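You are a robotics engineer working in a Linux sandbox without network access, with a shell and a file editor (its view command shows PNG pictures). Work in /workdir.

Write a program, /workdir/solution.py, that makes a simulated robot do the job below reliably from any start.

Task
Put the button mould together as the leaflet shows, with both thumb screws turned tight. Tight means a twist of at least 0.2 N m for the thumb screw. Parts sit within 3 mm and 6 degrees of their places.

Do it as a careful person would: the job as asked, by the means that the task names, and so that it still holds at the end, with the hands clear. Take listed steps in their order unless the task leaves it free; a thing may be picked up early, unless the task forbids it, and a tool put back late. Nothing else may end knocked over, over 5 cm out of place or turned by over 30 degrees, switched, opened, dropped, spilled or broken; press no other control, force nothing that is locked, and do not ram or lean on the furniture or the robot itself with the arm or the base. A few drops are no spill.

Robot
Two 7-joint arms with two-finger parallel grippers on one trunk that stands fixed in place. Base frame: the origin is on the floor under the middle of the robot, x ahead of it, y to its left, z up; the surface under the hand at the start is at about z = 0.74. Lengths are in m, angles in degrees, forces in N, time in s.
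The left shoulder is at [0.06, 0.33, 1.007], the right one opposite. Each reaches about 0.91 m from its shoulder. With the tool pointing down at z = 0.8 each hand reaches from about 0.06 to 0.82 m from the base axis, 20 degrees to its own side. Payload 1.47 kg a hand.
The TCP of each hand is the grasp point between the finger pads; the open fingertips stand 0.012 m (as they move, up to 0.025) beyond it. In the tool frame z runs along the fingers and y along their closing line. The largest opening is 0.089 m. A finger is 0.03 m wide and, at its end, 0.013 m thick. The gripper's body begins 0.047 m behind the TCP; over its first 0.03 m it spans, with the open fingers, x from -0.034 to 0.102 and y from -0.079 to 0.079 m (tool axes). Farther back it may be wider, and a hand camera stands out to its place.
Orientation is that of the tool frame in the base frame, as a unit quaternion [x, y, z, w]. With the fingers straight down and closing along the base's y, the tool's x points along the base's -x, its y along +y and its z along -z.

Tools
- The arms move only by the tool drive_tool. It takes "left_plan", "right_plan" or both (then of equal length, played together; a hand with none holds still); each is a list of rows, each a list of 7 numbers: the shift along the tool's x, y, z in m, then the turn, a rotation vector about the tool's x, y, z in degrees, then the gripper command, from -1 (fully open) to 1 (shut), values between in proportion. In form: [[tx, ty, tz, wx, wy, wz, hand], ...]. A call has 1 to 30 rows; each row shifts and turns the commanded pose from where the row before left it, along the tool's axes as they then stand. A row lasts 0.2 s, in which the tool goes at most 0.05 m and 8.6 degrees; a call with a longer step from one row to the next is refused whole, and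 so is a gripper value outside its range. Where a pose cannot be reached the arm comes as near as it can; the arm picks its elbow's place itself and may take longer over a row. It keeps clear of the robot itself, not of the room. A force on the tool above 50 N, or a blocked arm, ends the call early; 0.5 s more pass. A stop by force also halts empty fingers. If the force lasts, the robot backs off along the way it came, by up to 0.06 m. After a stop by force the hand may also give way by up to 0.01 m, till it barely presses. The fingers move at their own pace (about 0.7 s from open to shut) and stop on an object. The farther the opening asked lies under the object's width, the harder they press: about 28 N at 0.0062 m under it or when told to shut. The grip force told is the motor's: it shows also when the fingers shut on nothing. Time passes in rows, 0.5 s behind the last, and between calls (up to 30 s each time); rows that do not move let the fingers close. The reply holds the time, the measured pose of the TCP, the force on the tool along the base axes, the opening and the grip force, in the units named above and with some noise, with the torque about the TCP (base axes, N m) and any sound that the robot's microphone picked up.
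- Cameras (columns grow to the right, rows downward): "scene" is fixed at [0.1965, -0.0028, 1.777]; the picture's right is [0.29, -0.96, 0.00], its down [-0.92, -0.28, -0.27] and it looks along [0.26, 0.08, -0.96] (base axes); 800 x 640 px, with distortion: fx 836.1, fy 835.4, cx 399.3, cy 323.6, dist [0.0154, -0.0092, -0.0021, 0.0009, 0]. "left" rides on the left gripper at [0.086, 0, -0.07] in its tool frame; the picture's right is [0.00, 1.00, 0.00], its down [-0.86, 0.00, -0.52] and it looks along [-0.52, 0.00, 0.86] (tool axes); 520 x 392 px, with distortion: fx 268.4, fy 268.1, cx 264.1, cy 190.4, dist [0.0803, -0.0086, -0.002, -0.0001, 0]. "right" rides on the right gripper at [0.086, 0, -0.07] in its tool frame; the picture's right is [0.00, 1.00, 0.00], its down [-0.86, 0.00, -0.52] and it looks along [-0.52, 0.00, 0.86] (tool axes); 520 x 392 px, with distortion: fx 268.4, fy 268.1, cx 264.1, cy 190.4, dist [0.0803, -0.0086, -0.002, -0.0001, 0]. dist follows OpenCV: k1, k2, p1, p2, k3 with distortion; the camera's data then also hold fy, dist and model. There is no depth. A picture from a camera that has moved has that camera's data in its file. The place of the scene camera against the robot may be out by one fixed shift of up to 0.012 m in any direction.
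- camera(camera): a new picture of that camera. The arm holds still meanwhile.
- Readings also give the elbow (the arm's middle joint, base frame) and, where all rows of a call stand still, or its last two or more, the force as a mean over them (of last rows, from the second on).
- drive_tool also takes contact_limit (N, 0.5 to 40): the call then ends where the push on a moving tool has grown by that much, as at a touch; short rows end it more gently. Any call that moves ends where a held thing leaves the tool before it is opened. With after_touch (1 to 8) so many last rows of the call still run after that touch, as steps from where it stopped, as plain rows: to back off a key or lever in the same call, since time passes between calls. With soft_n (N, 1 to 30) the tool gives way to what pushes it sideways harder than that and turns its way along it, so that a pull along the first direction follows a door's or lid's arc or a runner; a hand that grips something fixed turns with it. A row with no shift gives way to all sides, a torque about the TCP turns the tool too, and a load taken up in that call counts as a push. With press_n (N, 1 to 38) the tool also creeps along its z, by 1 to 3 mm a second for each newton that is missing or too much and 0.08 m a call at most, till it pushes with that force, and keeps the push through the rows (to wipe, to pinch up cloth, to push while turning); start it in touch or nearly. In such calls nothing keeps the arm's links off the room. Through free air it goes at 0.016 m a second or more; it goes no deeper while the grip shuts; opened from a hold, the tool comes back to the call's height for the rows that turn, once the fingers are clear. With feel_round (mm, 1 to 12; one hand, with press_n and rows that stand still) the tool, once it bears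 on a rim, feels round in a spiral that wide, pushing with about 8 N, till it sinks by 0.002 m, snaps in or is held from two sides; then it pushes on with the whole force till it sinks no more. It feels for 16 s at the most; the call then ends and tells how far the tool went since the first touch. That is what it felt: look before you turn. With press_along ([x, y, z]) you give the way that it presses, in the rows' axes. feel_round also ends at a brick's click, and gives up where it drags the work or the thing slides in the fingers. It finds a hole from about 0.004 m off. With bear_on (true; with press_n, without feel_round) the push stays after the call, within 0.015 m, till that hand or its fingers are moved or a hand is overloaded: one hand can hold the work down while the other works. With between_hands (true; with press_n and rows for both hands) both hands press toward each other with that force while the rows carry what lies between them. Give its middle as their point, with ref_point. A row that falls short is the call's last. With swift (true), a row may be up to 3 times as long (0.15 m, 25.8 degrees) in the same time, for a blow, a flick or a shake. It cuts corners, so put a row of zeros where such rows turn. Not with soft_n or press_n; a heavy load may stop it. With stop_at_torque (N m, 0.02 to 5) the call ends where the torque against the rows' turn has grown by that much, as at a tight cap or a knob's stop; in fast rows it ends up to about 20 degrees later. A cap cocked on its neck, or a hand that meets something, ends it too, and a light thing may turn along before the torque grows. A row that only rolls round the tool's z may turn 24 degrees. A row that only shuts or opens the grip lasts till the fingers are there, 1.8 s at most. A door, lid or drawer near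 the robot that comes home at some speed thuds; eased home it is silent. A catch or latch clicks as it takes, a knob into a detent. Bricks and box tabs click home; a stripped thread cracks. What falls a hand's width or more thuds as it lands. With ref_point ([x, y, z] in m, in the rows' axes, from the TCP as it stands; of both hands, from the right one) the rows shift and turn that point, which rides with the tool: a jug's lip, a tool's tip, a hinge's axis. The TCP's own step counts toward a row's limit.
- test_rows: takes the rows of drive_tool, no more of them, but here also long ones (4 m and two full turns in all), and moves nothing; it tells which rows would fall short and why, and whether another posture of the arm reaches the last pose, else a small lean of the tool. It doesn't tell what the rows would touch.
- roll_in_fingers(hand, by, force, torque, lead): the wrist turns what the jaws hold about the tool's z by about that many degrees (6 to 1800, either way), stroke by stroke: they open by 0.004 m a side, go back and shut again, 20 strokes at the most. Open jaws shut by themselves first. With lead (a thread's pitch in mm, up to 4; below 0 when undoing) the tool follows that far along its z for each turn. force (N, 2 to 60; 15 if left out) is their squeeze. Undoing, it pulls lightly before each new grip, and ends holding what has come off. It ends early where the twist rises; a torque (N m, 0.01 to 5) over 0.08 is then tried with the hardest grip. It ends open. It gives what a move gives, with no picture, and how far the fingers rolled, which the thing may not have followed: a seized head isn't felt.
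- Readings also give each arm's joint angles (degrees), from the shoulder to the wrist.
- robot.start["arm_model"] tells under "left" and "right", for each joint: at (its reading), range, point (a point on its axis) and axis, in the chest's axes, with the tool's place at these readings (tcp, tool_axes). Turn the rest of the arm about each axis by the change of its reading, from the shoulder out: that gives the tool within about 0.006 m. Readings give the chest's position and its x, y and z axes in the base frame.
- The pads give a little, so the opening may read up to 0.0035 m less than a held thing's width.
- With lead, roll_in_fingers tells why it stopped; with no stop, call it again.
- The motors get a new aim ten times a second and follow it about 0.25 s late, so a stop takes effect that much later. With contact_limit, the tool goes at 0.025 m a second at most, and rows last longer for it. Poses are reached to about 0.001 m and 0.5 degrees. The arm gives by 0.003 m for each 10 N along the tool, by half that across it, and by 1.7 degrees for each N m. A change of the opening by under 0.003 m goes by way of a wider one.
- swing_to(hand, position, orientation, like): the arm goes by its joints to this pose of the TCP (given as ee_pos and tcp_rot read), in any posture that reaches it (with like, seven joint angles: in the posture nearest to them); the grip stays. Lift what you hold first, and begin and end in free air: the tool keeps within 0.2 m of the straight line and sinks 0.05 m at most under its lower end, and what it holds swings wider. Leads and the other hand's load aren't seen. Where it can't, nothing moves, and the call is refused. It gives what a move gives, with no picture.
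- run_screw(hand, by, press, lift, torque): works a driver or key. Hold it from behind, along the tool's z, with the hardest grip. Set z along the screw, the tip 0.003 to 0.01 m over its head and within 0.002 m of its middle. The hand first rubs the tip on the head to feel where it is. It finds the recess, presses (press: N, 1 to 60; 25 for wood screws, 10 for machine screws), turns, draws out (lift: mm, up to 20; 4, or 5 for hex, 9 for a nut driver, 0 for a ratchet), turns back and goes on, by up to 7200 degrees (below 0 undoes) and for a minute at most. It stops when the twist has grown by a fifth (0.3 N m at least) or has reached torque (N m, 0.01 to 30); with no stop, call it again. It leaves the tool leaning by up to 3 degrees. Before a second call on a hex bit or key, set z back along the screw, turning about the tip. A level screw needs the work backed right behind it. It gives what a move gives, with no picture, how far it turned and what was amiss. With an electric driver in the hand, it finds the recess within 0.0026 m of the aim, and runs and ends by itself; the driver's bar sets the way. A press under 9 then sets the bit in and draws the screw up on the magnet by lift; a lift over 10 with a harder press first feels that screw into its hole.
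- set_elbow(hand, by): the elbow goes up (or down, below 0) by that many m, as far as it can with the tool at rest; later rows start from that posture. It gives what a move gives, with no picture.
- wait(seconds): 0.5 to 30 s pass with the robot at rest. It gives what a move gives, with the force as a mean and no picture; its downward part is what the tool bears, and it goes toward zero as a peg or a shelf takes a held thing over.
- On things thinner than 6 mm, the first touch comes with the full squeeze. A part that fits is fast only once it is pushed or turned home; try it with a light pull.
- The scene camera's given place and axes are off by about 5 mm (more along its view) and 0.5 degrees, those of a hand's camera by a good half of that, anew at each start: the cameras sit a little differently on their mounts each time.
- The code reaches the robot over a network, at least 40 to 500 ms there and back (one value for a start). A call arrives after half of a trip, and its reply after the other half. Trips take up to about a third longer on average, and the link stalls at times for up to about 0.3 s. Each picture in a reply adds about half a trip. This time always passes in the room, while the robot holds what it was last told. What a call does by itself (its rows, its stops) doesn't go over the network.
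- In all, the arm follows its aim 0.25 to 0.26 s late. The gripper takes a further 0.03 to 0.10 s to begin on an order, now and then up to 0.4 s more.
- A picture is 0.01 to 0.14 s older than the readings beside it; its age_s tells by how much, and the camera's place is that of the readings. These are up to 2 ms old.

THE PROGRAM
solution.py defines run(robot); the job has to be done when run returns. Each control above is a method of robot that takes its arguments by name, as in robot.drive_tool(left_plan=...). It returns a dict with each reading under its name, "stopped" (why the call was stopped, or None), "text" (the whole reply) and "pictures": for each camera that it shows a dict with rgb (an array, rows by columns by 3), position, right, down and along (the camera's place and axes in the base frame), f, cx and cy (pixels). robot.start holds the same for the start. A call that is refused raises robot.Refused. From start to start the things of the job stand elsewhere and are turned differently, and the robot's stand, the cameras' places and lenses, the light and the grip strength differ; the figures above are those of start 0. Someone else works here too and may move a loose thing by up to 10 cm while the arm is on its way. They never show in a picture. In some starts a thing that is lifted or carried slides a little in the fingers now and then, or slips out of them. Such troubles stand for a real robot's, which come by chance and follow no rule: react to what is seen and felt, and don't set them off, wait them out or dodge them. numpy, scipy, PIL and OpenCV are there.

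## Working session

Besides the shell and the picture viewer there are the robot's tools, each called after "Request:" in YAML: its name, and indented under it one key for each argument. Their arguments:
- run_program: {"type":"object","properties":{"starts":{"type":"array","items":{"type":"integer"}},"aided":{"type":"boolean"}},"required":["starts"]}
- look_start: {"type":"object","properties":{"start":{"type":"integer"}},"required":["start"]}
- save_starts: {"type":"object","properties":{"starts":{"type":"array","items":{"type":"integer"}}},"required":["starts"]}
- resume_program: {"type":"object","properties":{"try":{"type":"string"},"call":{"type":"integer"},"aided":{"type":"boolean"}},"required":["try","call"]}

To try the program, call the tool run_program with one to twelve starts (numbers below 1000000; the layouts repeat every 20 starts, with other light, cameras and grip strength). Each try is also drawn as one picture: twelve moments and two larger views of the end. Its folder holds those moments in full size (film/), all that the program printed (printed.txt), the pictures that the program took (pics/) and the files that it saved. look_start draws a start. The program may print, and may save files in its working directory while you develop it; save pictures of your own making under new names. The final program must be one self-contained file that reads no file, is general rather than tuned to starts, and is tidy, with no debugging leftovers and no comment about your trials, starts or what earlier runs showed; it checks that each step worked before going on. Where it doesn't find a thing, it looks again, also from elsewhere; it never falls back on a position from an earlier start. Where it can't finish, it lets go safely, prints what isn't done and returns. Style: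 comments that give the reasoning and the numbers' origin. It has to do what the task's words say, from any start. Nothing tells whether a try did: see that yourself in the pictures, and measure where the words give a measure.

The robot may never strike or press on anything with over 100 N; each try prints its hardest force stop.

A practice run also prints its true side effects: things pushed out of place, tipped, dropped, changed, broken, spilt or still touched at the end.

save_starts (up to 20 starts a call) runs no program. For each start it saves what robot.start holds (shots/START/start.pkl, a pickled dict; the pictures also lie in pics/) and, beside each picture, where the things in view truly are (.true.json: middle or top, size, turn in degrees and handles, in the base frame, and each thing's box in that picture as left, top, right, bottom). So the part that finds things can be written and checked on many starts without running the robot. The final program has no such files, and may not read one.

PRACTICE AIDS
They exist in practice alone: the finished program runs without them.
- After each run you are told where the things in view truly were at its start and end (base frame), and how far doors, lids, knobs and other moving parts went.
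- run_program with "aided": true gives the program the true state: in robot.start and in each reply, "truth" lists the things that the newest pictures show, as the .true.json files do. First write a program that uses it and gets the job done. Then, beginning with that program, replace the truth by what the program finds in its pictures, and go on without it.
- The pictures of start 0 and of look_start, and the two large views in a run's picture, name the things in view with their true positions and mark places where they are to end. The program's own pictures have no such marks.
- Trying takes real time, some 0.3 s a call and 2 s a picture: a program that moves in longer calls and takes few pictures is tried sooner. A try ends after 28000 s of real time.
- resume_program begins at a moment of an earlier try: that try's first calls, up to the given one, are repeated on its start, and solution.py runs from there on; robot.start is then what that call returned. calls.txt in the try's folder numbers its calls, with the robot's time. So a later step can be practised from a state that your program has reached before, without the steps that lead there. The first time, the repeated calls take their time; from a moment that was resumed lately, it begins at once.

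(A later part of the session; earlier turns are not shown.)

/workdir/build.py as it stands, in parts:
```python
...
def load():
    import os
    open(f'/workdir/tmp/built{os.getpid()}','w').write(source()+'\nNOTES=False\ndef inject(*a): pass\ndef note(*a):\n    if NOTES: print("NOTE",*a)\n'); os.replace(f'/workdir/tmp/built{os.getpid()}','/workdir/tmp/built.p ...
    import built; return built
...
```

```bash
cd /workdir && grep -n NOTE runs/018_start47/trace.txt | awk '/INJECTED/{c++} c>=1' | grep -v 'left over\|NOTE hold\|NOTE core\|NOTE thumb\|NOTE spring\|NOTE locating' | cut -c1-250 | head -120
```

```text
223:NOTE INJECTED pillar 6
225:NOTE TROUBLE test drop of the pillar
241:NOTE pillar () [([353.0, 196.0], 0.18), ([353.0, 243.0], 0.26), ([354.0, 291.0], 0.75), ([355.0, 338.0], 0.8)]
242:NOTE pillar (True,) [([617.0, -472.0], 0.15), ([259.0, -89.0], 0.28), ([492.0, -473.0], 0.12), ([524.0, -473.0], 0.12), ([549.0, -473.0], 0.11), ([260.0, -50.0], 0.28), ([650.0, 147.0], 0.39), ([569.0, -472.0], 0.08)]
243:NOTE pillar (False,) [([578.0, -254.0], 0.26), ([578.0, -254.0], 0.25), ([663.0, 123.0], 0.41), ([662.0, 124.0], 0.42), ([588.0, -282.0], 0.23), ([587.0, -281.0], 0.23), ([570.0, -232.0], 0.26), ([570.0, -233.0], 0.28), ([662.0, 148.0], 0.56), ([
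254:NOTE pillar () []
255:NOTE stray pillar upright_poses 0.43 [667.0, 140.0, 778.0] 0
256:NOTE   -> 0.46
257:NOTE stray pillar upright_poses 0.4 [667.0, 128.0, 778.0] 0
258:NOTE   -> 0.42
259:NOTE stray pillar upright_poses 0.37 [667.0, 152.0, 778.0] 0
260:NOTE   -> 0.46
261:NOTE stray pillar upright_poses 0.35 [667.0, 164.0, 778.0] 0
262:NOTE   -> 0.39
263:NOTE stray pillar upright_poses 0.3 [669.0, 29.0, 778.0] 0
264:NOTE   -> 0.57
265:NOTE stray pillar tilted_poses 0.58 [667.0, 137.0, 748.0] 85
266:NOTE grooves [-0.1, 1.9]
267:NOTE   -> None
268:NOTE stray pillar tilted_poses 0.57 [682.0, 211.0, 778.0] 23
269:NOTE grooves [-0.7, -0.5]
270:NOTE   -> None
271:NOTE stray pillar tilted_poses 0.55 [666.0, 155.0, 747.0] 87
272:NOTE grooves [0.5, 0.4]
273:NOTE   -> None
274:NOTE stray pillar tilted_poses 0.54 [667.0, 121.0, 748.0] 87
275:NOTE grooves [0.6, -0.3]
276:NOTE   -> None
277:NOTE stray pillar tilted_poses 0.53 [666.0, 152.0, 762.0] 58
278:NOTE grooves [0.7, 0.0]
279:NOTE   -> None
286:NOTE pillar () [([352.0, 195.0], 0.2), ([353.0, 240.0], 0.17), ([353.0, 290.0], 0.79)]
287:NOTE stock {'base': [390.0, -10.0], 'stripper plate': [507.0, -240.0], 'pillar rack': [382.0, 266.0], 'pin block': [519.0, 8.0]} [0, 0, 0, 0, 0]
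288:NOTE plan pillar left [(30, 2.1, 34), (30, 0.7, 20)]
292:NOTE check pillar [666.93 140.09 740.  ] [-0.96 -1.43  0.  ] 0.22
293:NOTE TROUBLE the pillar is not seen where it was
309:NOTE pillar () [([353.0, 196.0], 0.18), ([353.0, 241.0], 0.24), ([354.0, 290.0], 0.72), ([355.0, 338.0], 0.84)]
310:NOTE pillar (True,) [([260.0, -90.0], 0.31), ([579.0, -473.0], 0.1), ([607.0, -473.0], 0.17), ([260.0, -51.0], 0.28), ([256.0, -519.0], 0.17), ([260.0, 105.0], 0.21), ([260.0, 87.0], 0.27), ([260.0, -356.0], 0.32)]
311:NOTE pillar (False,) [([577.0, -254.0], 0.32), ([575.0, -250.0], 0.29), ([583.0, -275.0], 0.27), ([583.0, -275.0], 0.27), ([569.0, -230.0], 0.31), ([569.0, -230.0], 0.26), ([547.0, -323.0], 0.23), ([548.0, -322.0], 0.21), ([661.0, 123.0], 0.37), 
322:NOTE pillar () []
323:NOTE stray pillar upright_poses 0.39 [666.0, 142.0, 778.0] 0
324:NOTE   -> 0.46
325:NOTE stray pillar upright_poses 0.37 [665.0, 168.0, 778.0] 0
326:NOTE   -> 0.36
327:NOTE stray pillar upright_poses 0.36 [665.0, 155.0, 778.0] 0
328:NOTE   -> 0.4
329:NOTE stray pillar upright_poses 0.36 [666.0, 130.0, 778.0] 0
330:NOTE   -> 0.43
331:NOTE stray pillar upright_poses 0.29 [669.0, 23.0, 778.0] 0
332:NOTE   -> 0.56
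333:NOTE stray pillar tilted_poses 0.58 [667.0, 138.0, 746.0] 89
334:NOTE grooves [-0.7, 0.2]
335:NOTE   -> None
336:NOTE stray pillar tilted_poses 0.56 [666.0, 151.0, 746.0] 89
337:NOTE grooves [0.8, -0.1]
338:NOTE   -> None
339:NOTE stray pillar tilted_poses 0.56 [666.0, 166.0, 746.0] 89
340:NOTE grooves [-0.8, 0.3]
341:NOTE   -> None
342:NOTE stray pillar tilted_poses 0.54 [666.0, 154.0, 762.0] 59
343:NOTE grooves [-0.2, -0.2]
344:NOTE   -> None
345:NOTE stray pillar tilted_poses 0.53 [667.0, 122.0, 746.0] 89
346:NOTE grooves [-0.3, 0.6]
347:NOTE   -> None
348:NOTE stock {'base': [390.0, -10.0], 'stripper plate': [507.0, -240.0], 'pillar rack': [382.0, 266.0], 'pin block': [520.0, 8.0]} [0, 0, 1, 0, 0]
375:NOTE pillar () [([355.0, 197.0], 0.26), ([354.0, 243.0], 0.45), ([354.0, 290.0], 0.72), ([354.0, 337.0], 0.86)]
386:NOTE stock {'base': [390.0, -10.0], 'stripper plate': [506.0, -240.0], 'pillar rack': [382.0, 266.0], 'pin block': [520.0, 9.0]} [0, 0, 0, 0, 0]
387:NOTE plan pillar left [(0, 0.9, 34), (0, 0.4, 20)]
391:NOTE check pillar [353.76 243.44 740.  ] [-0.03 -0.    0.  ] 0.17
392:NOTE TROUBLE the pillar is not seen where it was
408:NOTE pillar () [([353.0, 197.0], 0.2), ([354.0, 242.0], 0.25), ([354.0, 290.0], 0.72), ([354.0, 337.0], 0.8)]
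409:NOTE pillar (True,) [([259.0, -89.0], 0.27), ([255.0, -55.0], 0.25), ([255.0, -518.0], 0.17), ([260.0, -356.0], 0.31), ([650.0, 164.0], 0.37), ([259.0, 78.0], 0.28), ([260.0, 95.0], 0.22), ([259.0, 60.0], 0.28)]
410:NOTE pillar (False,) [([577.0, -257.0], 0.28), ([578.0, -257.0], 0.28), ([569.0, -232.0], 0.25), ([571.0, -237.0], 0.33), ([662.0, 157.0], 0.62), ([662.0, 156.0], 0.68), ([662.0, 119.0], 0.45), ([663.0, 118.0], 0.43), ([586.0, -283.0], 0.26), ([5
421:NOTE pillar () []
422:NOTE stray pillar upright_poses 0.42 [667.0, 148.0, 778.0] 0
423:NOTE   -> 0.45
424:NOTE stray pillar upright_poses 0.42 [668.0, 135.0, 778.0] 0
425:NOTE   -> 0.43
426:NOTE stray pillar upright_poses 0.38 [667.0, 160.0, 778.0] 0
427:NOTE   -> 0.45
428:NOTE stray pillar upright_poses 0.33 [668.0, 123.0, 778.0] 0
429:NOTE   -> 0.42
430:NOTE stray pillar upright_poses 0.32 [667.0, 172.0, 778.0] 0
431:NOTE   -> 0.39
432:NOTE stray pillar tilted_poses 0.59 [667.0, 138.0, 747.0] 86
433:NOTE grooves [0.2, -0.4]
434:NOTE   -> None
435:NOTE stray pillar tilted_poses 0.57 [666.0, 154.0, 746.0] 89
436:NOTE grooves [-0.3, -0.3]
437:NOTE   -> None
438:NOTE stray pillar tilted_poses 0.55 [666.0, 151.0, 762.0] 61
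439:NOTE grooves [-0.1, -0.1]
440:NOTE   -> None
441:NOTE stray pillar tilted_poses 0.53 [667.0, 121.0, 748.0] 88
442:NOTE grooves [-0.2, -0.7]
443:NOTE   -> None
444:NOTE stray pillar tilted_poses 0.52 [666.0, 166.0, 747.0] 87
445:NOTE grooves [-0.6, -0.1]
446:NOTE   -> None
453:NOTE pillar () [([355.0, 197.0], 0.22), ([353.0, 243.0], 0.19), ([353.0, 290.0], 0.77)]
454:NOTE stray pillar upright_poses 0.25 [416.0, 245.0, 796.0] 0
455:NOTE   -> 0.25
456:NOTE stray pillar tilted_poses 0.65 [332.0, 269.0, 765.0] 80
457:NOTE grooves [-0.0, 33.7]
458:NOTE   -> 0.7
459:NOTE stray pillar tilted_poses 0.55 [333.0, 270.0, 769.0] 79
460:NOTE grooves [16.8, -0.5]
461:NOTE   -> 0.54
462:NOTE stray pillar tilted_poses 0.53 [342.0, 266.0, 784.0] 52
463:NOTE grooves [5.6, -0.1]
464:NOTE   -> 0.47
465:NOTE stray pillar tilted_poses 0.52 [326.0, 280.0, 762.0] 86
466:NOTE grooves [0.1, 0.3]
467:NOTE   -> None
468:NOTE stray pillar tilted_poses 0.51 [347.0, 267.0, 792.0] 30
469:NOTE grooves [4.9, 0.1]
470:NOTE   -> 0.34
471:NOTE stock {'base': [390.0, -10.0], 'stripper plate': [506.0, -241.0], 'pillar rack': [382.0, 267.0], 'pin block': [519.0, 9.0]} [0, 0, 0, 0, 0]
472:NOTE plan pillar left [(0, 0.4, 34), (0, 0.6, 20)]
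```

```bash
cd /workdir && sed -n '472,$p' runs/018_start47/trace.txt | grep NOTE | grep -v 'left over\|NOTE hold\|NOTE core\|NOTE thumb\|NOTE spring\|NOTE locating\|stray\|  ->\|grooves' | cut -c1-220 | head -60; sed -n '245,253p' runs/018_start47/trace.txt | cut -c1-150; cat tmp/pics.py; grep limits runs/018_start47/trace.txt
```

```text
NOTE plan pillar left [(0, 0.4, 34), (0, 0.6, 20)]
NOTE check pillar [352.85 290.48 740.  ] [ 0.73 -0.56  0.  ] 0.97
NOTE check pillar [353.58 289.91 740.  ] [-0.62 -0.04  0.  ] 0.9
NOTE seat pillar 1 [ 0.    0.   -1.12] 0.0 0.34
NOTE seat pillar 3 [-0.42 -0.   -0.45] 0.0 0.83
NOTE plan pillar left [(0, 0.2, 34), (0, 0.2, 20)]
NOTE check pillar [354.38 336.92 740.  ] [-0.71  0.25  0.  ] 0.95
NOTE check pillar [353.67 337.17 740.  ] [-0.37  0.16  0.  ] 0.89
NOTE seat pillar 1 [ 0.    0.   -2.06] 0.0 0.48
NOTE seat pillar 3 [ 0.5  -0.6  -0.42] 0.0 0.8
NOTE plan pillar left [(9, 2.2, 34), (9, 2.1, 20)]
NOTE plan pillar left [(21, 2.6, 34), (21, 2.0, 20)]
NOTE plan pillar left [(21, 2.6, 34), (21, 1.8, 20)]
NOTE plan pillar right [(36, 2.3, 34), (54, 1.5, 20)]
NOTE check pillar [355.05 236.93 764.13] [-0.14 -0.83  0.  ] 0.7
NOTE check pillar [354.91 236.11 764.13] [-2.29 -0.4   0.  ] 0.91
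NOTE plan pillar right [(36, 2.3, 34), (54, 1.5, 20)]
NOTE check pillar [ 373.47 -240.57  746.  ] [-0.    0.83  0.  ] 0.78
NOTE check pillar [ 373.46 -239.74  746.  ] [ 0.02 -1.05  0.  ] 0.81
NOTE TROUBLE a swing of the right arm was stopped: stopped (right hand): the held thing left the tool; the commanded pose is now the measured one
NOTE pillar () [([353.0, 197.0], 0.2), ([353.0, 243.0], 0.15), ([354.0, 290.0], 0.22), ([354.0, 337.0], 0.32)]
NOTE pillar (True,) [([616.0, -473.0], 0.17), ([259.0, -90.0], 0.3), ([575.0, -473.0], 0.11), ([591.0, -473.0], 0.17), ([260.0, -355.0], 0.32), ([260.0, 105.0], 0.25), ([256.0, -514.0], 0.19), ([260.0, 268.0], 0.26)]
NOTE pillar (False,) [([374.0, -138.0], 0.43), ([373.0, -139.0], 0.39), ([577.0, -255.0], 0.27), ([578.0, -255.0], 0.27), ([569.0, -230.0], 0.26), ([571.0, -236.0], 0.28), ([350.0, -152.0], 0.31), ([352.0, -151.0], 0.34)
NOTE pillar () []
NOTE stock {'base': [390.0, -10.0], 'stripper plate': [507.0, -240.0], 'pillar rack': [381.0, 267.0], 'pin block': [520.0, 10.0]} [0, 0, 1, 0, 0]
NOTE pillar () [([353.0, 196.0], 0.26), ([353.0, 243.0], 0.25), ([354.0, 289.0], 0.25), ([355.0, 338.0], 0.38)]
NOTE pillar (True,) [([255.0, -515.0], 0.28), ([671.0, 135.0], 0.58), ([281.0, -499.0], 0.17), ([671.0, 108.0], 0.39), ([668.0, 152.0], 0.58), ([670.0, 172.0], 0.4), ([682.0, 192.0], 0.09), ([671.0, 90.0], 0.19), ([255.0
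NOTE pillar (False,) [([374.0, -135.0], 0.53), ([374.0, -135.0], 0.51), ([662.0, 177.0], 0.51), ([662.0, 171.0], 0.44), ([663.0, 150.0], 0.46), ([663.0, 147.0], 0.46), ([577.0, -255.0], 0.25), ([576.0, -251.0], 0.24), ([
NOTE pillar () []
NOTE stock {'base': [390.0, -10.0], 'stripper plate': [507.0, -240.0], 'pillar rack': [381.0, 267.0], 'pin block': [518.0, 9.0]} [0, 0, 1, 0, 0]
NOTE seat pillar 3 [ 1.37  1.98 17.63] 0.0 0.12
NOTE pillar () []
NOTE pillar () []
NOTE plan pillar right [(17, 1.1, 34), (54, 1.6, 20)]
NOTE check pillar [ 347.64 -156.67  745.93] [ 1.44 -0.86  0.  ] 0.25
NOTE TROUBLE the pillar is not seen where it was
NOTE pillar () [([353.0, 197.0], 0.19), ([353.0, 243.0], 0.13), ([354.0, 290.0], 0.21), ([353.0, 337.0], 0.31)]
NOTE pillar (True,) [([259.0, -89.0], 0.3), ([616.0, -472.0], 0.17), ([477.0, -473.0], 0.13), ([259.0, -46.0], 0.32), ([502.0, -472.0], 0.13), ([527.0, -472.0], 0.14), ([555.0, -472.0], 0.14), ([576.0, -472.0], 0.1)]
NOTE pillar (False,) [([374.0, -138.0], 0.47), ([373.0, -137.0], 0.5), ([578.0, -256.0], 0.26), ([577.0, -254.0], 0.24), ([349.0, -155.0], 0.26), ([350.0, -155.0], 0.26), ([393.0, -118.0], 0.38), ([391.0, -120.0], 0.41),
NOTE pillar () []
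NOTE stock {'base': [390.0, -10.0], 'stripper plate': [508.0, -240.0], 'pillar rack': [382.0, 267.0], 'pin block': [519.0, 9.0]} [0, 0, 0, 0, 0]
NOTE plan pillar left [(0, 2.1, 20), (0, 0.6, 20)]
NOTE plan pillar right [(9, 1.5, 26), (9, 1.1, 20)]
NOTE plan pillar left [(36, 2.8, 34), (54, 1.5, 20)]
NOTE check pillar [ 344.12 -160.75  746.16] [-2.   0.7  0. ] 0.53
NOTE check pillar [ 342.12 -160.05  746.16] [0.68 1.21 0.  ] 0.46
NOTE plan pillar left [(36, 2.8, 34), (54, 1.5, 20)]
NOTE check pillar [ 403.9  -303.75  746.  ] [0.6  0.94 0.  ] 0.52
NOTE check pillar [ 404.49 -302.81  746.  ] [1.87 1.95 0.  ] 0.01
NOTE TROUBLE the pillar is not seen where it was
NOTE pillar () [([353.0, 197.0], 0.18), ([353.0, 244.0], 0.15), ([354.0, 291.0], 0.23), ([353.0, 337.0], 0.32)]
NOTE pillar (True,) [([616.0, -473.0], 0.15), ([260.0, -88.0], 0.28), ([512.0, -474.0], 0.13), ([534.0, -473.0], 0.13), ([479.0, -474.0], 0.15), ([590.0, -473.0], 0.14), ([556.0, -473.0], 0.13), ([260.0, -356.0], 0.28)]
NOTE pillar (False,) [([343.0, -345.0], 0.53), ([342.0, -344.0], 0.42), ([577.0, -255.0], 0.27), ([577.0, -254.0], 0.25), ([364.0, -365.0], 0.27), ([360.0, -361.0], 0.27), ([328.0, -330.0], 0.26), ([322.0, -323.0], 0.27)
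NOTE pillar () []
NOTE pillar () []
NOTE stock {'base': [390.0, -10.0], 'stripper plate': [507.0, -241.0], 'pillar rack': [382.0, 266.0], 'pin block': [519.0, 9.0]} [0, 0, 0, 0, 0]
NOTE plan pillar left [(36, 3.1, 34), (54, 1.8, 20)]
NOTE TROUBLE the left arm has no free way
NOTE pillar () [([353.0, 197.0], 0.2), ([353.0, 243.0], 0.14), ([354.0, 288.0], 0.19), ([355.0, 337.0], 0.28)]
NOTE pillar (True,) [([617.0, -473.0], 0.16), ([259.0, -86.0], 0.29), ([574.0, -473.0], 0.09), ([590.0, -473.0], 0.17), ([260.0, -356.0], 0.31), ([256.0, -518.0], 0.19), ([260.0, -51.0], 0.31), ([260.0, 105.0], 0.24)]
NOTE thumb screw (False,) [([582.0, -56.0], 0.61), ([580.0, -55.0], 0.31), ([488.0, 242.0], 0.82), ([489.0, 239.0], 0.42), ([570.0, -88.0], 0.23), ([5
  #183 swing_to right t=365.5 [ 330.  -421.1 1081.4] F [0.1, 0.0, 1.2] o 0.0889 {} |  
  #184 swing_to left t=368.2 [661.8 147.7 899.2] F [0.0, 0.3, -0.9] o 0.0887 {} |  
  #185 camera left
  #186 swing_to left t=371.2 [661.7 148.3 989.9] F [0.6, -0.5, 0.3] o 0.0887 {} |  
  #187 swing_to left t=373.4 [661.8 147.8 900.4] F [0.4, 0.4, 0.0] o 0.0887 {} |  
  #188 camera left
  #189 swing_to left t=375.8 [661.7 148.2 900.2] F [0.0, 0.1, 0.1] o 0.0887 {} |  
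  #190 camera left
"""pics.py out run:n run:n ... -> montage of logged pictures"""
import sys,pickle,cv2,numpy as np
out=sys.argv[1]; ims=[]; cache={}
cols=3
for a in sys.argv[2:]:
    run,ns=a.split(':'); 
    if run not in cache: cache[run]={e['n']:e for e in pickle.load(open(f'/workdir/runs/{run}/log.pkl','rb'))}
    for n in ns.split(','):
        e=cache[run][int(n)]; im=np.ascontiguousarray(e['reply']['pictures'][e['args']['camera']]['rgb'][...,::-1]); im=cv2.resize(im,(520,392))
        cv2.putText(im,f'{run} #{n}',(4,16),0,.5,(0,255,255),1); ims.append(im)
while len(ims)%cols: ims.append(0*ims[0])
cv2.imwrite(out,np.vstack([np.hstack(ims[i:i+cols]) for i in range(0,len(ims),cols)]))
NOTE limits 0.2530000000000001 -0.5179999999999999 0.4870000000000011 [0.67 0.01] 0.8664898872375488
```

```bash
cd /workdir && grep -n 'check pillar \[ 347\|check pillar \[ 344\|check pillar \[ 342\|check pillar \[ 403\|check pillar \[ 404\|left the tool' -B1 runs/018_start47/trace.txt | cut -c1-170; awk '/check pillar \[ 342/{c=1} c&&n++<30' runs/018_start47/trace.txt | cut -c1-200
```

```text
589-  #377 camera right
590:  #378 swing_to right t=834.8 [ 377.4 -170.4  920.6] F [1.0, -0.7, 0.4] o 0.0 {} | stopped (right hand): the held thing left the tool; the commanded pose is now the m
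591:NOTE TROUBLE a swing of the right arm was stopped: stopped (right hand): the held thing left the tool; the commanded pose is now the measured one
--
748-  #453 camera right
749:NOTE check pillar [ 347.64 -156.67  745.93] [ 1.44 -0.86  0.  ] 0.25
--
800-  #478 camera right
801:NOTE check pillar [ 344.12 -160.75  746.16] [-2.   0.7  0. ] 0.53
--
803-  #480 camera right
804:NOTE check pillar [ 342.12 -160.05  746.16] [0.68 1.21 0.  ] 0.46
--
825-  #498 camera left
826:NOTE check pillar [ 403.9  -303.75  746.  ] [0.6  0.94 0.  ] 0.52
--
828-  #500 camera left
829:NOTE check pillar [ 404.49 -302.81  746.  ] [1.87 1.95 0.  ] 0.01
NOTE check pillar [ 342.12 -160.05  746.16] [0.68 1.21 0.  ] 0.46
  #481 drive_tool right t=1119.9 [ 361.5 -144.   770.2] F [0.0, 0.0, -0.3] o 0.0257 {'contact_limit': 8} |  
  #482 drive_tool right t=1121.1 [ 361.3 -144.1  770.3] F [-0.6, -0.1, -0.3] o 0.0118 {} |  
NOTE hold pillar [[-0.15929, -0.0, 0.98723, -0.0242], [0.0, -1.0, 0.0, 0.0], [0.98723, 0.0, 0.15929, 0.02358], [0.0, 0.0, 0.0, 1.0]]
  #483 camera right
  #484 drive_tool right t=1122.6 [ 361.  -144.3  778.9] F [-0.3, -0.9, -0.4] o 0.0114 {} |  
  #485 drive_tool right t=1124.3 [ 362.5 -143.7  898.2] F [0.3, 0.9, -1.3] o 0.0114 {} |  
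  #486 camera right
  #487 swing_to right t=1128.1 [ 383.  -288.2  898.4] F [-0.7, 0.2, -0.4] o 0.0114 {} |  
  #488 drive_tool right t=1129.4 [ 381.8 -288.1  808.4] F [-0.4, -0.6, -1.5] o 0.0114 {} |  
  #489 camera right
  #490 drive_tool right t=1132.5 [ 384.  -288.7  770.3] F [0.6, -0.1, -0.7] o 0.0114 {'contact_limit': 5} | stopped in row 5 (right hand): the force on the tool changed by as much as was asked; the co
NOTE left over [ 0.81 -0.51  0.1 ]
  #491 drive_tool right t=1133.6 [ 383.9 -288.7  770.3] F [-0.5, 0.0, -0.1] o 0.0198 {} |  
  #492 drive_tool right t=1135.1 [ 384.2 -289.1  790.9] F [0.5, -0.1, 0.2] o 0.0198 {} |  
  #493 camera right
  #494 drive_tool right t=1137.0 [ 384.5 -286.8  898.4] F [0.7, 0.3, -0.3] o 0.0198 {} |  
NOTE plan pillar left [(36, 2.8, 34), (54, 1.5, 20)]
  #495 drive_tool left t=1141.0 [ 297.7  300.1 1080.4] F [-0.2, 1.1, 0.4] o 0.0335 {} |  
  #496 swing_to right t=1144.3 [ 333.2 -422.2 1083.9] F [-0.4, -0.2, 0.8] o 0.0198 {} |  
  #497 swing_to left t=1146.7 [ 364.4 -264.8  899.9] F [0.6, 0.2, -0.2] o 0.0335 {} |  
  #498 camera left
NOTE check pillar [ 403.9  -303.75  746.  ] [0.6  0.94 0.  ] 0.52
  #499 drive_tool left t=1149.0 [ 363.1 -264.   789.5] F [-1.1, -0.4, 0.0] o 0.0335 {} |  
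  #500 camera left
NOTE check pillar [ 404.49 -302.81  746.  ] [1.87 1.95 0.  ] 0.01
NOTE TROUBLE the pillar is not seen where it was
  #501 drive_tool left t=1150.4 [ 363.5 -263.7  789.7] F [0.2, -0.2, -0.3] o 0.0335 {} |  
  #502 drive_tool left t=1152.8 [ 363.2 -263.6  904.6] F [0.7, 0.3, 0.5] o 0.0335 {} |  
  #503 drive_tool left t=1154.3 [ 363.5 -262.8  903.8] F [-0.7, 0.0, 0.5] o 0.0888 {} |  
```

```bash
cd /workdir && python3 tmp/pics.py tmp/a.png 018_start47:185,188,453,478,480,493,498,500,377; python3 - <<'EOF'
import pickle
L=pickle.load(open('/workdir/runs/018_start47/log.pkl','rb'))
for e in L:
    if e['n'] in (453,478,480,483,493,498,500,510,520,530):
        print(e['n'],[(o['centre'],o['yaw'],o['tilt']) for o in e['reply'].get('truth',[]) if o['name']=='guide pillar' and o['centre'][2]<.77])
EOF
```

```text
453 [([0.374, -0.137, 0.746], 129.0, 90)]
478 [([0.374, -0.137, 0.746], 129.0, 90)]
480 [([0.374, -0.137, 0.746], 129.0, 90)]
483 [([0.373, -0.136, 0.746], 126.0, 90)]
493 [([0.374, -0.278, 0.746], -135.0, 90)]
498 [([0.374, -0.278, 0.746], -135.0, 90)]
500 [([0.344, -0.343, 0.746], -135.0, 90)]
510 [([0.344, -0.343, 0.746], -135.0, 90)]
520 [([0.344, -0.343, 0.746], -135.0, 90)]
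530 [([0.344, -0.343, 0.746], -135.0, 90)]
```

View /workdir/tmp/a.png

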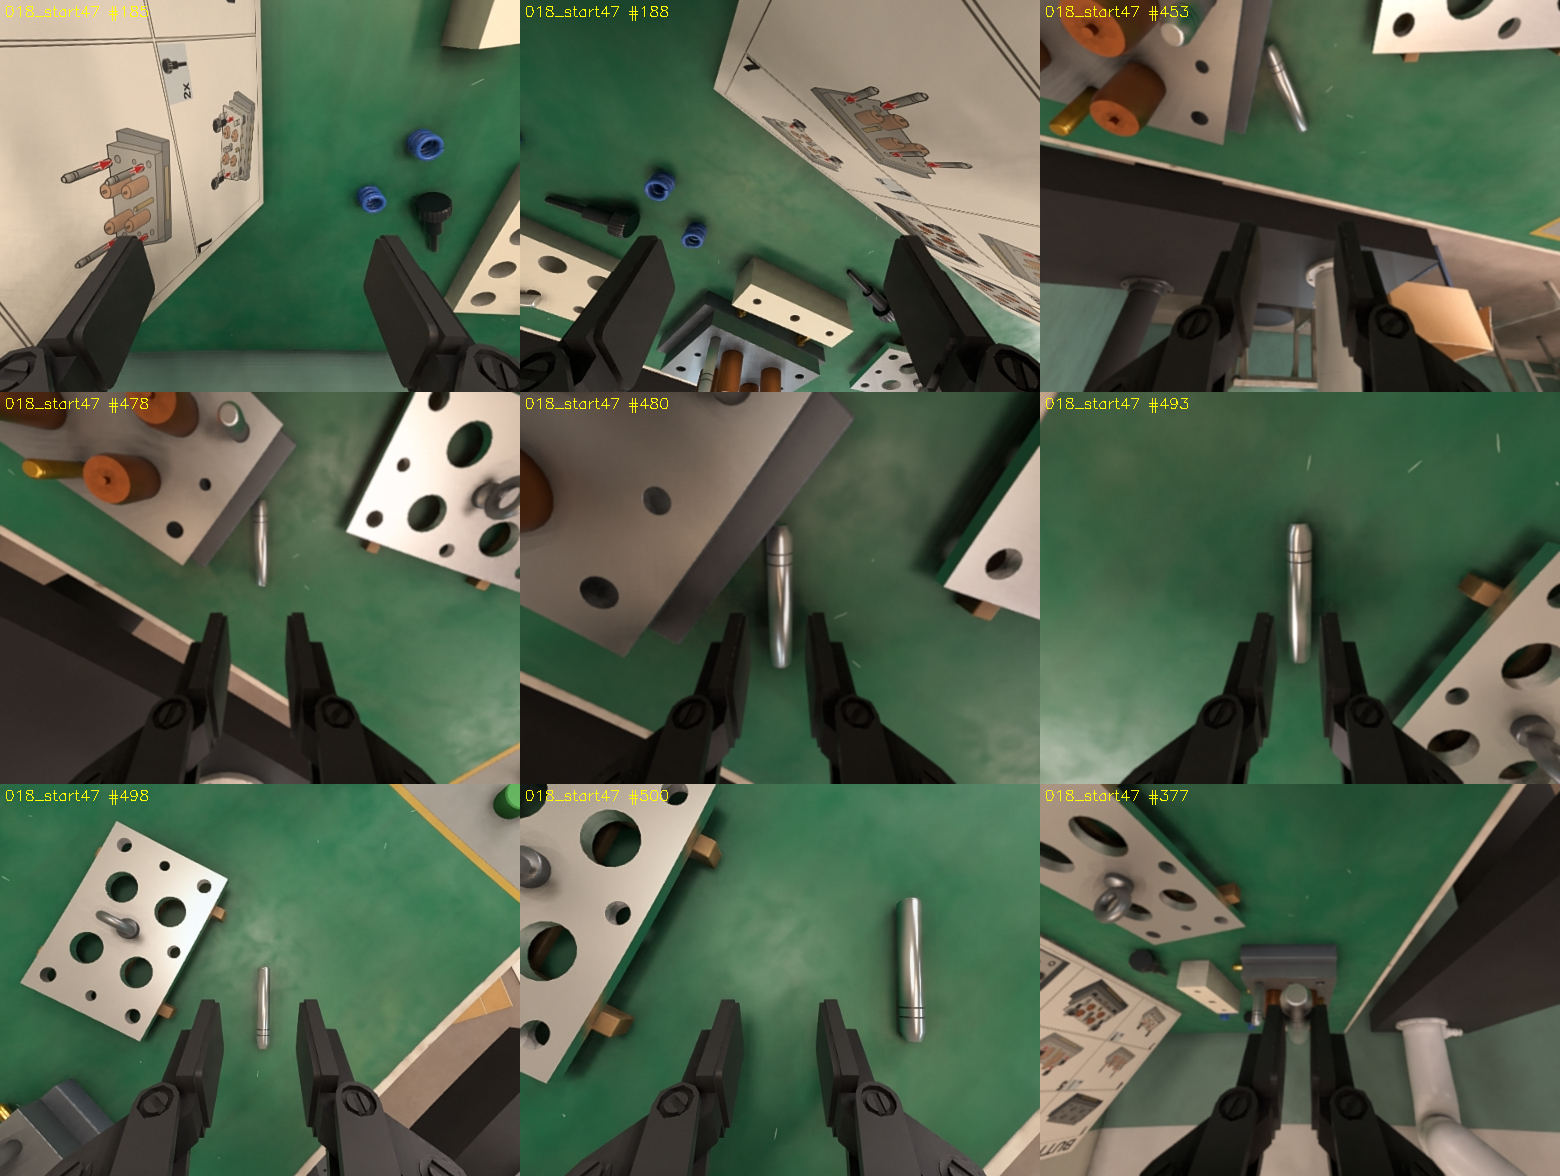

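```bash
cd /workdir && awk '/has no free way/{c=1} c' runs/018_start47/trace.txt | grep 'NOTE' | grep -v 'NOTE core\|NOTE thumb\|NOTE spring\|NOTE locating' | cut -c1-200 | tail -40; for s in 25 26 30 34; do echo "== $s"; grep NOTE runs/018_start$s/trace.txt | grep -B14 -A3 'within reach' | grep -v 'NOTE core\|NOTE thumb\|NOTE spring' | cut -c1-160; done
```

```text
NOTE TROUBLE the left arm has no free way
NOTE pillar () [([353.0, 197.0], 0.2), ([353.0, 243.0], 0.14), ([354.0, 288.0], 0.19), ([355.0, 337.0], 0.28)]
NOTE pillar (True,) [([617.0, -473.0], 0.16), ([259.0, -86.0], 0.29), ([574.0, -473.0], 0.09), ([590.0, -473.0], 0.17), ([260.0, -356.0], 0.31), ([256.0, -518.0], 0.19), ([260.0, -51.0], 0.31), ([260.
NOTE pillar (False,) [([344.0, -344.0], 0.57), ([343.0, -344.0], 0.45), ([579.0, -258.0], 0.27), ([578.0, -256.0], 0.24), ([363.0, -362.0], 0.32), ([362.0, -361.0], 0.3), ([570.0, -234.0], 0.29), ([57
NOTE pillar () []
NOTE stray pillar upright_poses 0.41 [666.0, 148.0, 778.0] 0
NOTE   -> 0.48
NOTE stray pillar upright_poses 0.4 [666.0, 136.0, 778.0] 0
NOTE   -> 0.46
NOTE stray pillar upright_poses 0.36 [666.0, 160.0, 778.0] 0
NOTE   -> 0.42
NOTE stray pillar upright_poses 0.35 [665.0, 124.0, 778.0] 0
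NOTE   -> 0.37
NOTE stray pillar upright_poses 0.3 [666.0, 172.0, 778.0] 0
NOTE   -> 0.38
NOTE stray pillar tilted_poses 0.57 [667.0, 133.0, 747.0] 86
NOTE grooves [-0.1, -0.5]
NOTE   -> None
NOTE stray pillar tilted_poses 0.56 [666.0, 147.0, 746.0] 90
NOTE grooves [-0.0, 0.2]
NOTE   -> None
NOTE stray pillar tilted_poses 0.52 [666.0, 151.0, 761.0] 62
NOTE grooves [-0.5, -0.2]
NOTE   -> None
NOTE stray pillar tilted_poses 0.52 [666.0, 162.0, 747.0] 88
NOTE grooves [-0.6, 0.1]
NOTE   -> None
NOTE stray pillar tilted_poses 0.52 [669.0, 134.0, 754.0] 74
NOTE grooves [0.2, -0.1]
NOTE   -> None
NOTE stock {'base': [390.0, -10.0], 'stripper plate': [507.0, -241.0], 'pillar rack': [382.0, 267.0], 'pin block': [519.0, 9.0]} [0, 0, 0, 0, 0]
NOTE TROUBLE no pillar is within reach
== 25
NOTE check locating pin [472.26  21.76 740.  ] [ 0.35 -0.47  0.  ] 0.91
NOTE check locating pin [472.61  21.29 740.  ] [-0.56  0.66  0.  ] 0.81
NOTE hold locating pin [[-1.0, 0.0, -0.00191, 0.00079], [0.0, 1.0, 0.0, 0.0], [0.00191, 0.0, -1.0, 0.0706], [0.0, 0.0, 0.0, 1.0]]
NOTE INJECTED pin 7
NOTE TROUBLE test drop of the pin
NOTE locating pin () [([471.0, 21.0], 0.21)]
NOTE locating pin (True,) [([426.0, 25.0], 0.81), ([401.0, -30.0], 0.28), ([414.0, 10.0], 0.32), ([557.0, -433.0], 0.21), ([406.0, -114.0], 0.21)]
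NOTE pillar () [([322.0, 239.0], 0.8), ([322.0, 286.0], 0.81), ([322.0, 333.0], 0.76), ([322.0, 380.0], 0.81)]
NOTE locating pin () [([473.0, 20.0], 0.11)]
NOTE stray locating pin tilted_poses 0.7 [425.0, 25.0, 775.0] 6
NOTE   -> 0.85
NOTE stock {'base': [340.0, 40.0], 'stripper plate': [472.0, -168.0], 'pillar rack': [350.0, 310.0], 'pin block': [473.0, 22.0]} [0, 0, 0, 0, 0]
NOTE TROUBLE no locating pin is within reach
NOTE locating pin () [([471.0, 21.0], 0.27)]
NOTE locating pin (True,) [([425.0, 25.0], 0.76), ([414.0, 7.0], 0.27), ([552.0, -433.0], 0.16)]
NOTE pillar () [([322.0, 239.0], 0.75), ([322.0, 287.0], 0.66), ([321.0, 334.0], 0.63), ([324.0, 381.0], 0.7)]
== 26
NOTE   -> None
NOTE stray pillar tilted_poses 0.63 [629.0, -104.0, 748.0] 87
NOTE grooves [0.3, -0.4]
NOTE   -> None
NOTE stray pillar tilted_poses 0.63 [632.0, -132.0, 759.0] 68
NOTE grooves [0.2, 0.1]
NOTE   -> None
NOTE stray pillar tilted_poses 0.62 [643.0, -132.0, 779.0] 10
NOTE grooves [-0.4, 0.4]
NOTE   -> None
NOTE stray pillar tilted_poses 0.6 [630.0, -114.0, 755.0] 74
NOTE grooves [-0.1, 0.1]
NOTE   -> None
NOTE stock {'base': [340.0, -10.0], 'stripper plate': [318.0, -304.0], 'pillar rack': [349.0, 260.0], 'pin block': [519.0, -55.0]} [0, 0, 0, 0, 0]
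NOTE TROUBLE no pillar is within reach
NOTE pillar () [([322.0, 190.0], 0.2), ([322.0, 236.0], 0.15), ([322.0, 282.0], 0.22), ([323.0, 330.0], 0.32)]
NOTE pillar (True,) [([642.0, -310.0], 0.26), ([209.0, -502.0], 0.21), ([210.0, -357.0], 0.31), ([209.0, 449.0], 0.31), ([633.0, -256.0], 0.15), ([639.0, -292.0
NOTE pillar (False,) [([656.0, -296.0], 0.67), ([656.0, -295.0], 0.54), ([652.0, -272.0], 0.63), ([652.0, -273.0], 0.63), ([647.0, -242.0], 0.59), ([647.0, -240
== 30
NOTE check locating pin [666.87  41.3  740.  ] [-0.31 -0.78  0.  ] 0.85
NOTE hold locating pin [[-0.99998, 0.0, 0.00618, 0.00118], [0.0, 1.0, 0.0, 0.0], [-0.00618, 0.0, -0.99998, 0.0711], [0.0, 0.0, 0.0, 1.0]]
NOTE INJECTED pin 7
NOTE TROUBLE test drop of the pin
NOTE locating pin () [([665.0, 41.0], 0.2)]
NOTE locating pin (True,) [([770.0, -487.0], 0.3), ([555.0, -483.0], 0.21), ([597.0, -483.0], 0.19), ([492.0, -483.0], 0.15), ([569.0, -483.0], 0.15), ([744.0, 
NOTE locating pin (False,) [([749.0, -520.0], 0.44), ([749.0, -520.0], 0.38), ([727.0, -520.0], 0.35), ([725.0, -520.0], 0.33), ([704.0, -520.0], 0.35), ([705.0
NOTE pillar () [([604.0, 183.0], 0.85), ([587.0, 227.0], 0.85), ([569.0, 270.0], 0.81), ([552.0, 314.0], 0.84)]
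NOTE locating pin () [([667.0, 41.0], 0.11)]
NOTE stray locating pin tilted_poses 0.7 [619.0, 25.0, 774.0] 3
NOTE   -> 0.82
NOTE stock {'base': [540.0, -10.0], 'stripper plate': [663.0, -291.0], 'pillar rack': [604.0, 259.0], 'pin block': [668.0, 41.0]} [0, 0, 0, 0, 0]
NOTE TROUBLE no locating pin is within reach
NOTE locating pin () [([670.0, 43.0], 0.3)]
NOTE locating pin (True,) [([770.0, -489.0], 0.27), ([498.0, -482.0], 0.19), ([544.0, -482.0], 0.18), ([511.0, -482.0], 0.19), ([580.0, -482.0], 0.2), ([602.0, 
NOTE locating pin (False,) [([566.0, -520.0], 0.35), ([565.0, -520.0], 0.36), ([749.0, -522.0], 0.32), ([746.0, -522.0], 0.24), ([588.0, -520.0], 0.37), ([591.0
== 34
NOTE hold locating pin [[-1.0, 0.0, -0.00093, 0.00059], [0.0, 1.0, 0.0, 0.0], [0.00093, 0.0, -1.0, 0.0711], [0.0, 0.0, 0.0, 1.0]]
NOTE INJECTED pin 7
NOTE TROUBLE test drop of the pin
NOTE locating pin () [([522.0, -33.0], 0.12)]
NOTE locating pin (True,) [([467.0, -23.0], 0.7), ([451.0, -43.0], 0.39), ([572.0, -477.0], 0.1), ([482.0, -36.0], 0.37)]
NOTE pillar () [([372.0, 190.0], 0.71), ([373.0, 236.0], 0.85), ([373.0, 283.0], 0.81), ([373.0, 330.0], 0.78)]
NOTE locating pin () [([522.0, -34.0], 0.13)]
NOTE stray locating pin upright_poses 0.65 [467.0, -24.0, 771.0] 0
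NOTE   -> 0.83
NOTE stray locating pin tilted_poses 0.71 [466.0, -23.0, 773.0] 5
NOTE   -> 0.88
NOTE stock {'base': [390.0, -10.0], 'stripper plate': [459.0, -289.0], 'pillar rack': [401.0, 260.0], 'pin block': [524.0, -32.0]} [0, 0, 0, 0, 0]
NOTE TROUBLE no locating pin is within reach
NOTE locating pin () [([521.0, -34.0], 0.17)]
NOTE locating pin (True,) [([466.0, -22.0], 0.82), ([452.0, -43.0], 0.39), ([478.0, -42.0], 0.33)]
NOTE pillar () [([372.0, 189.0], 0.84), ([372.0, 236.0], 0.84), ([372.0, 283.0], 0.84), ([373.0, 330.0], 0.79)]
```

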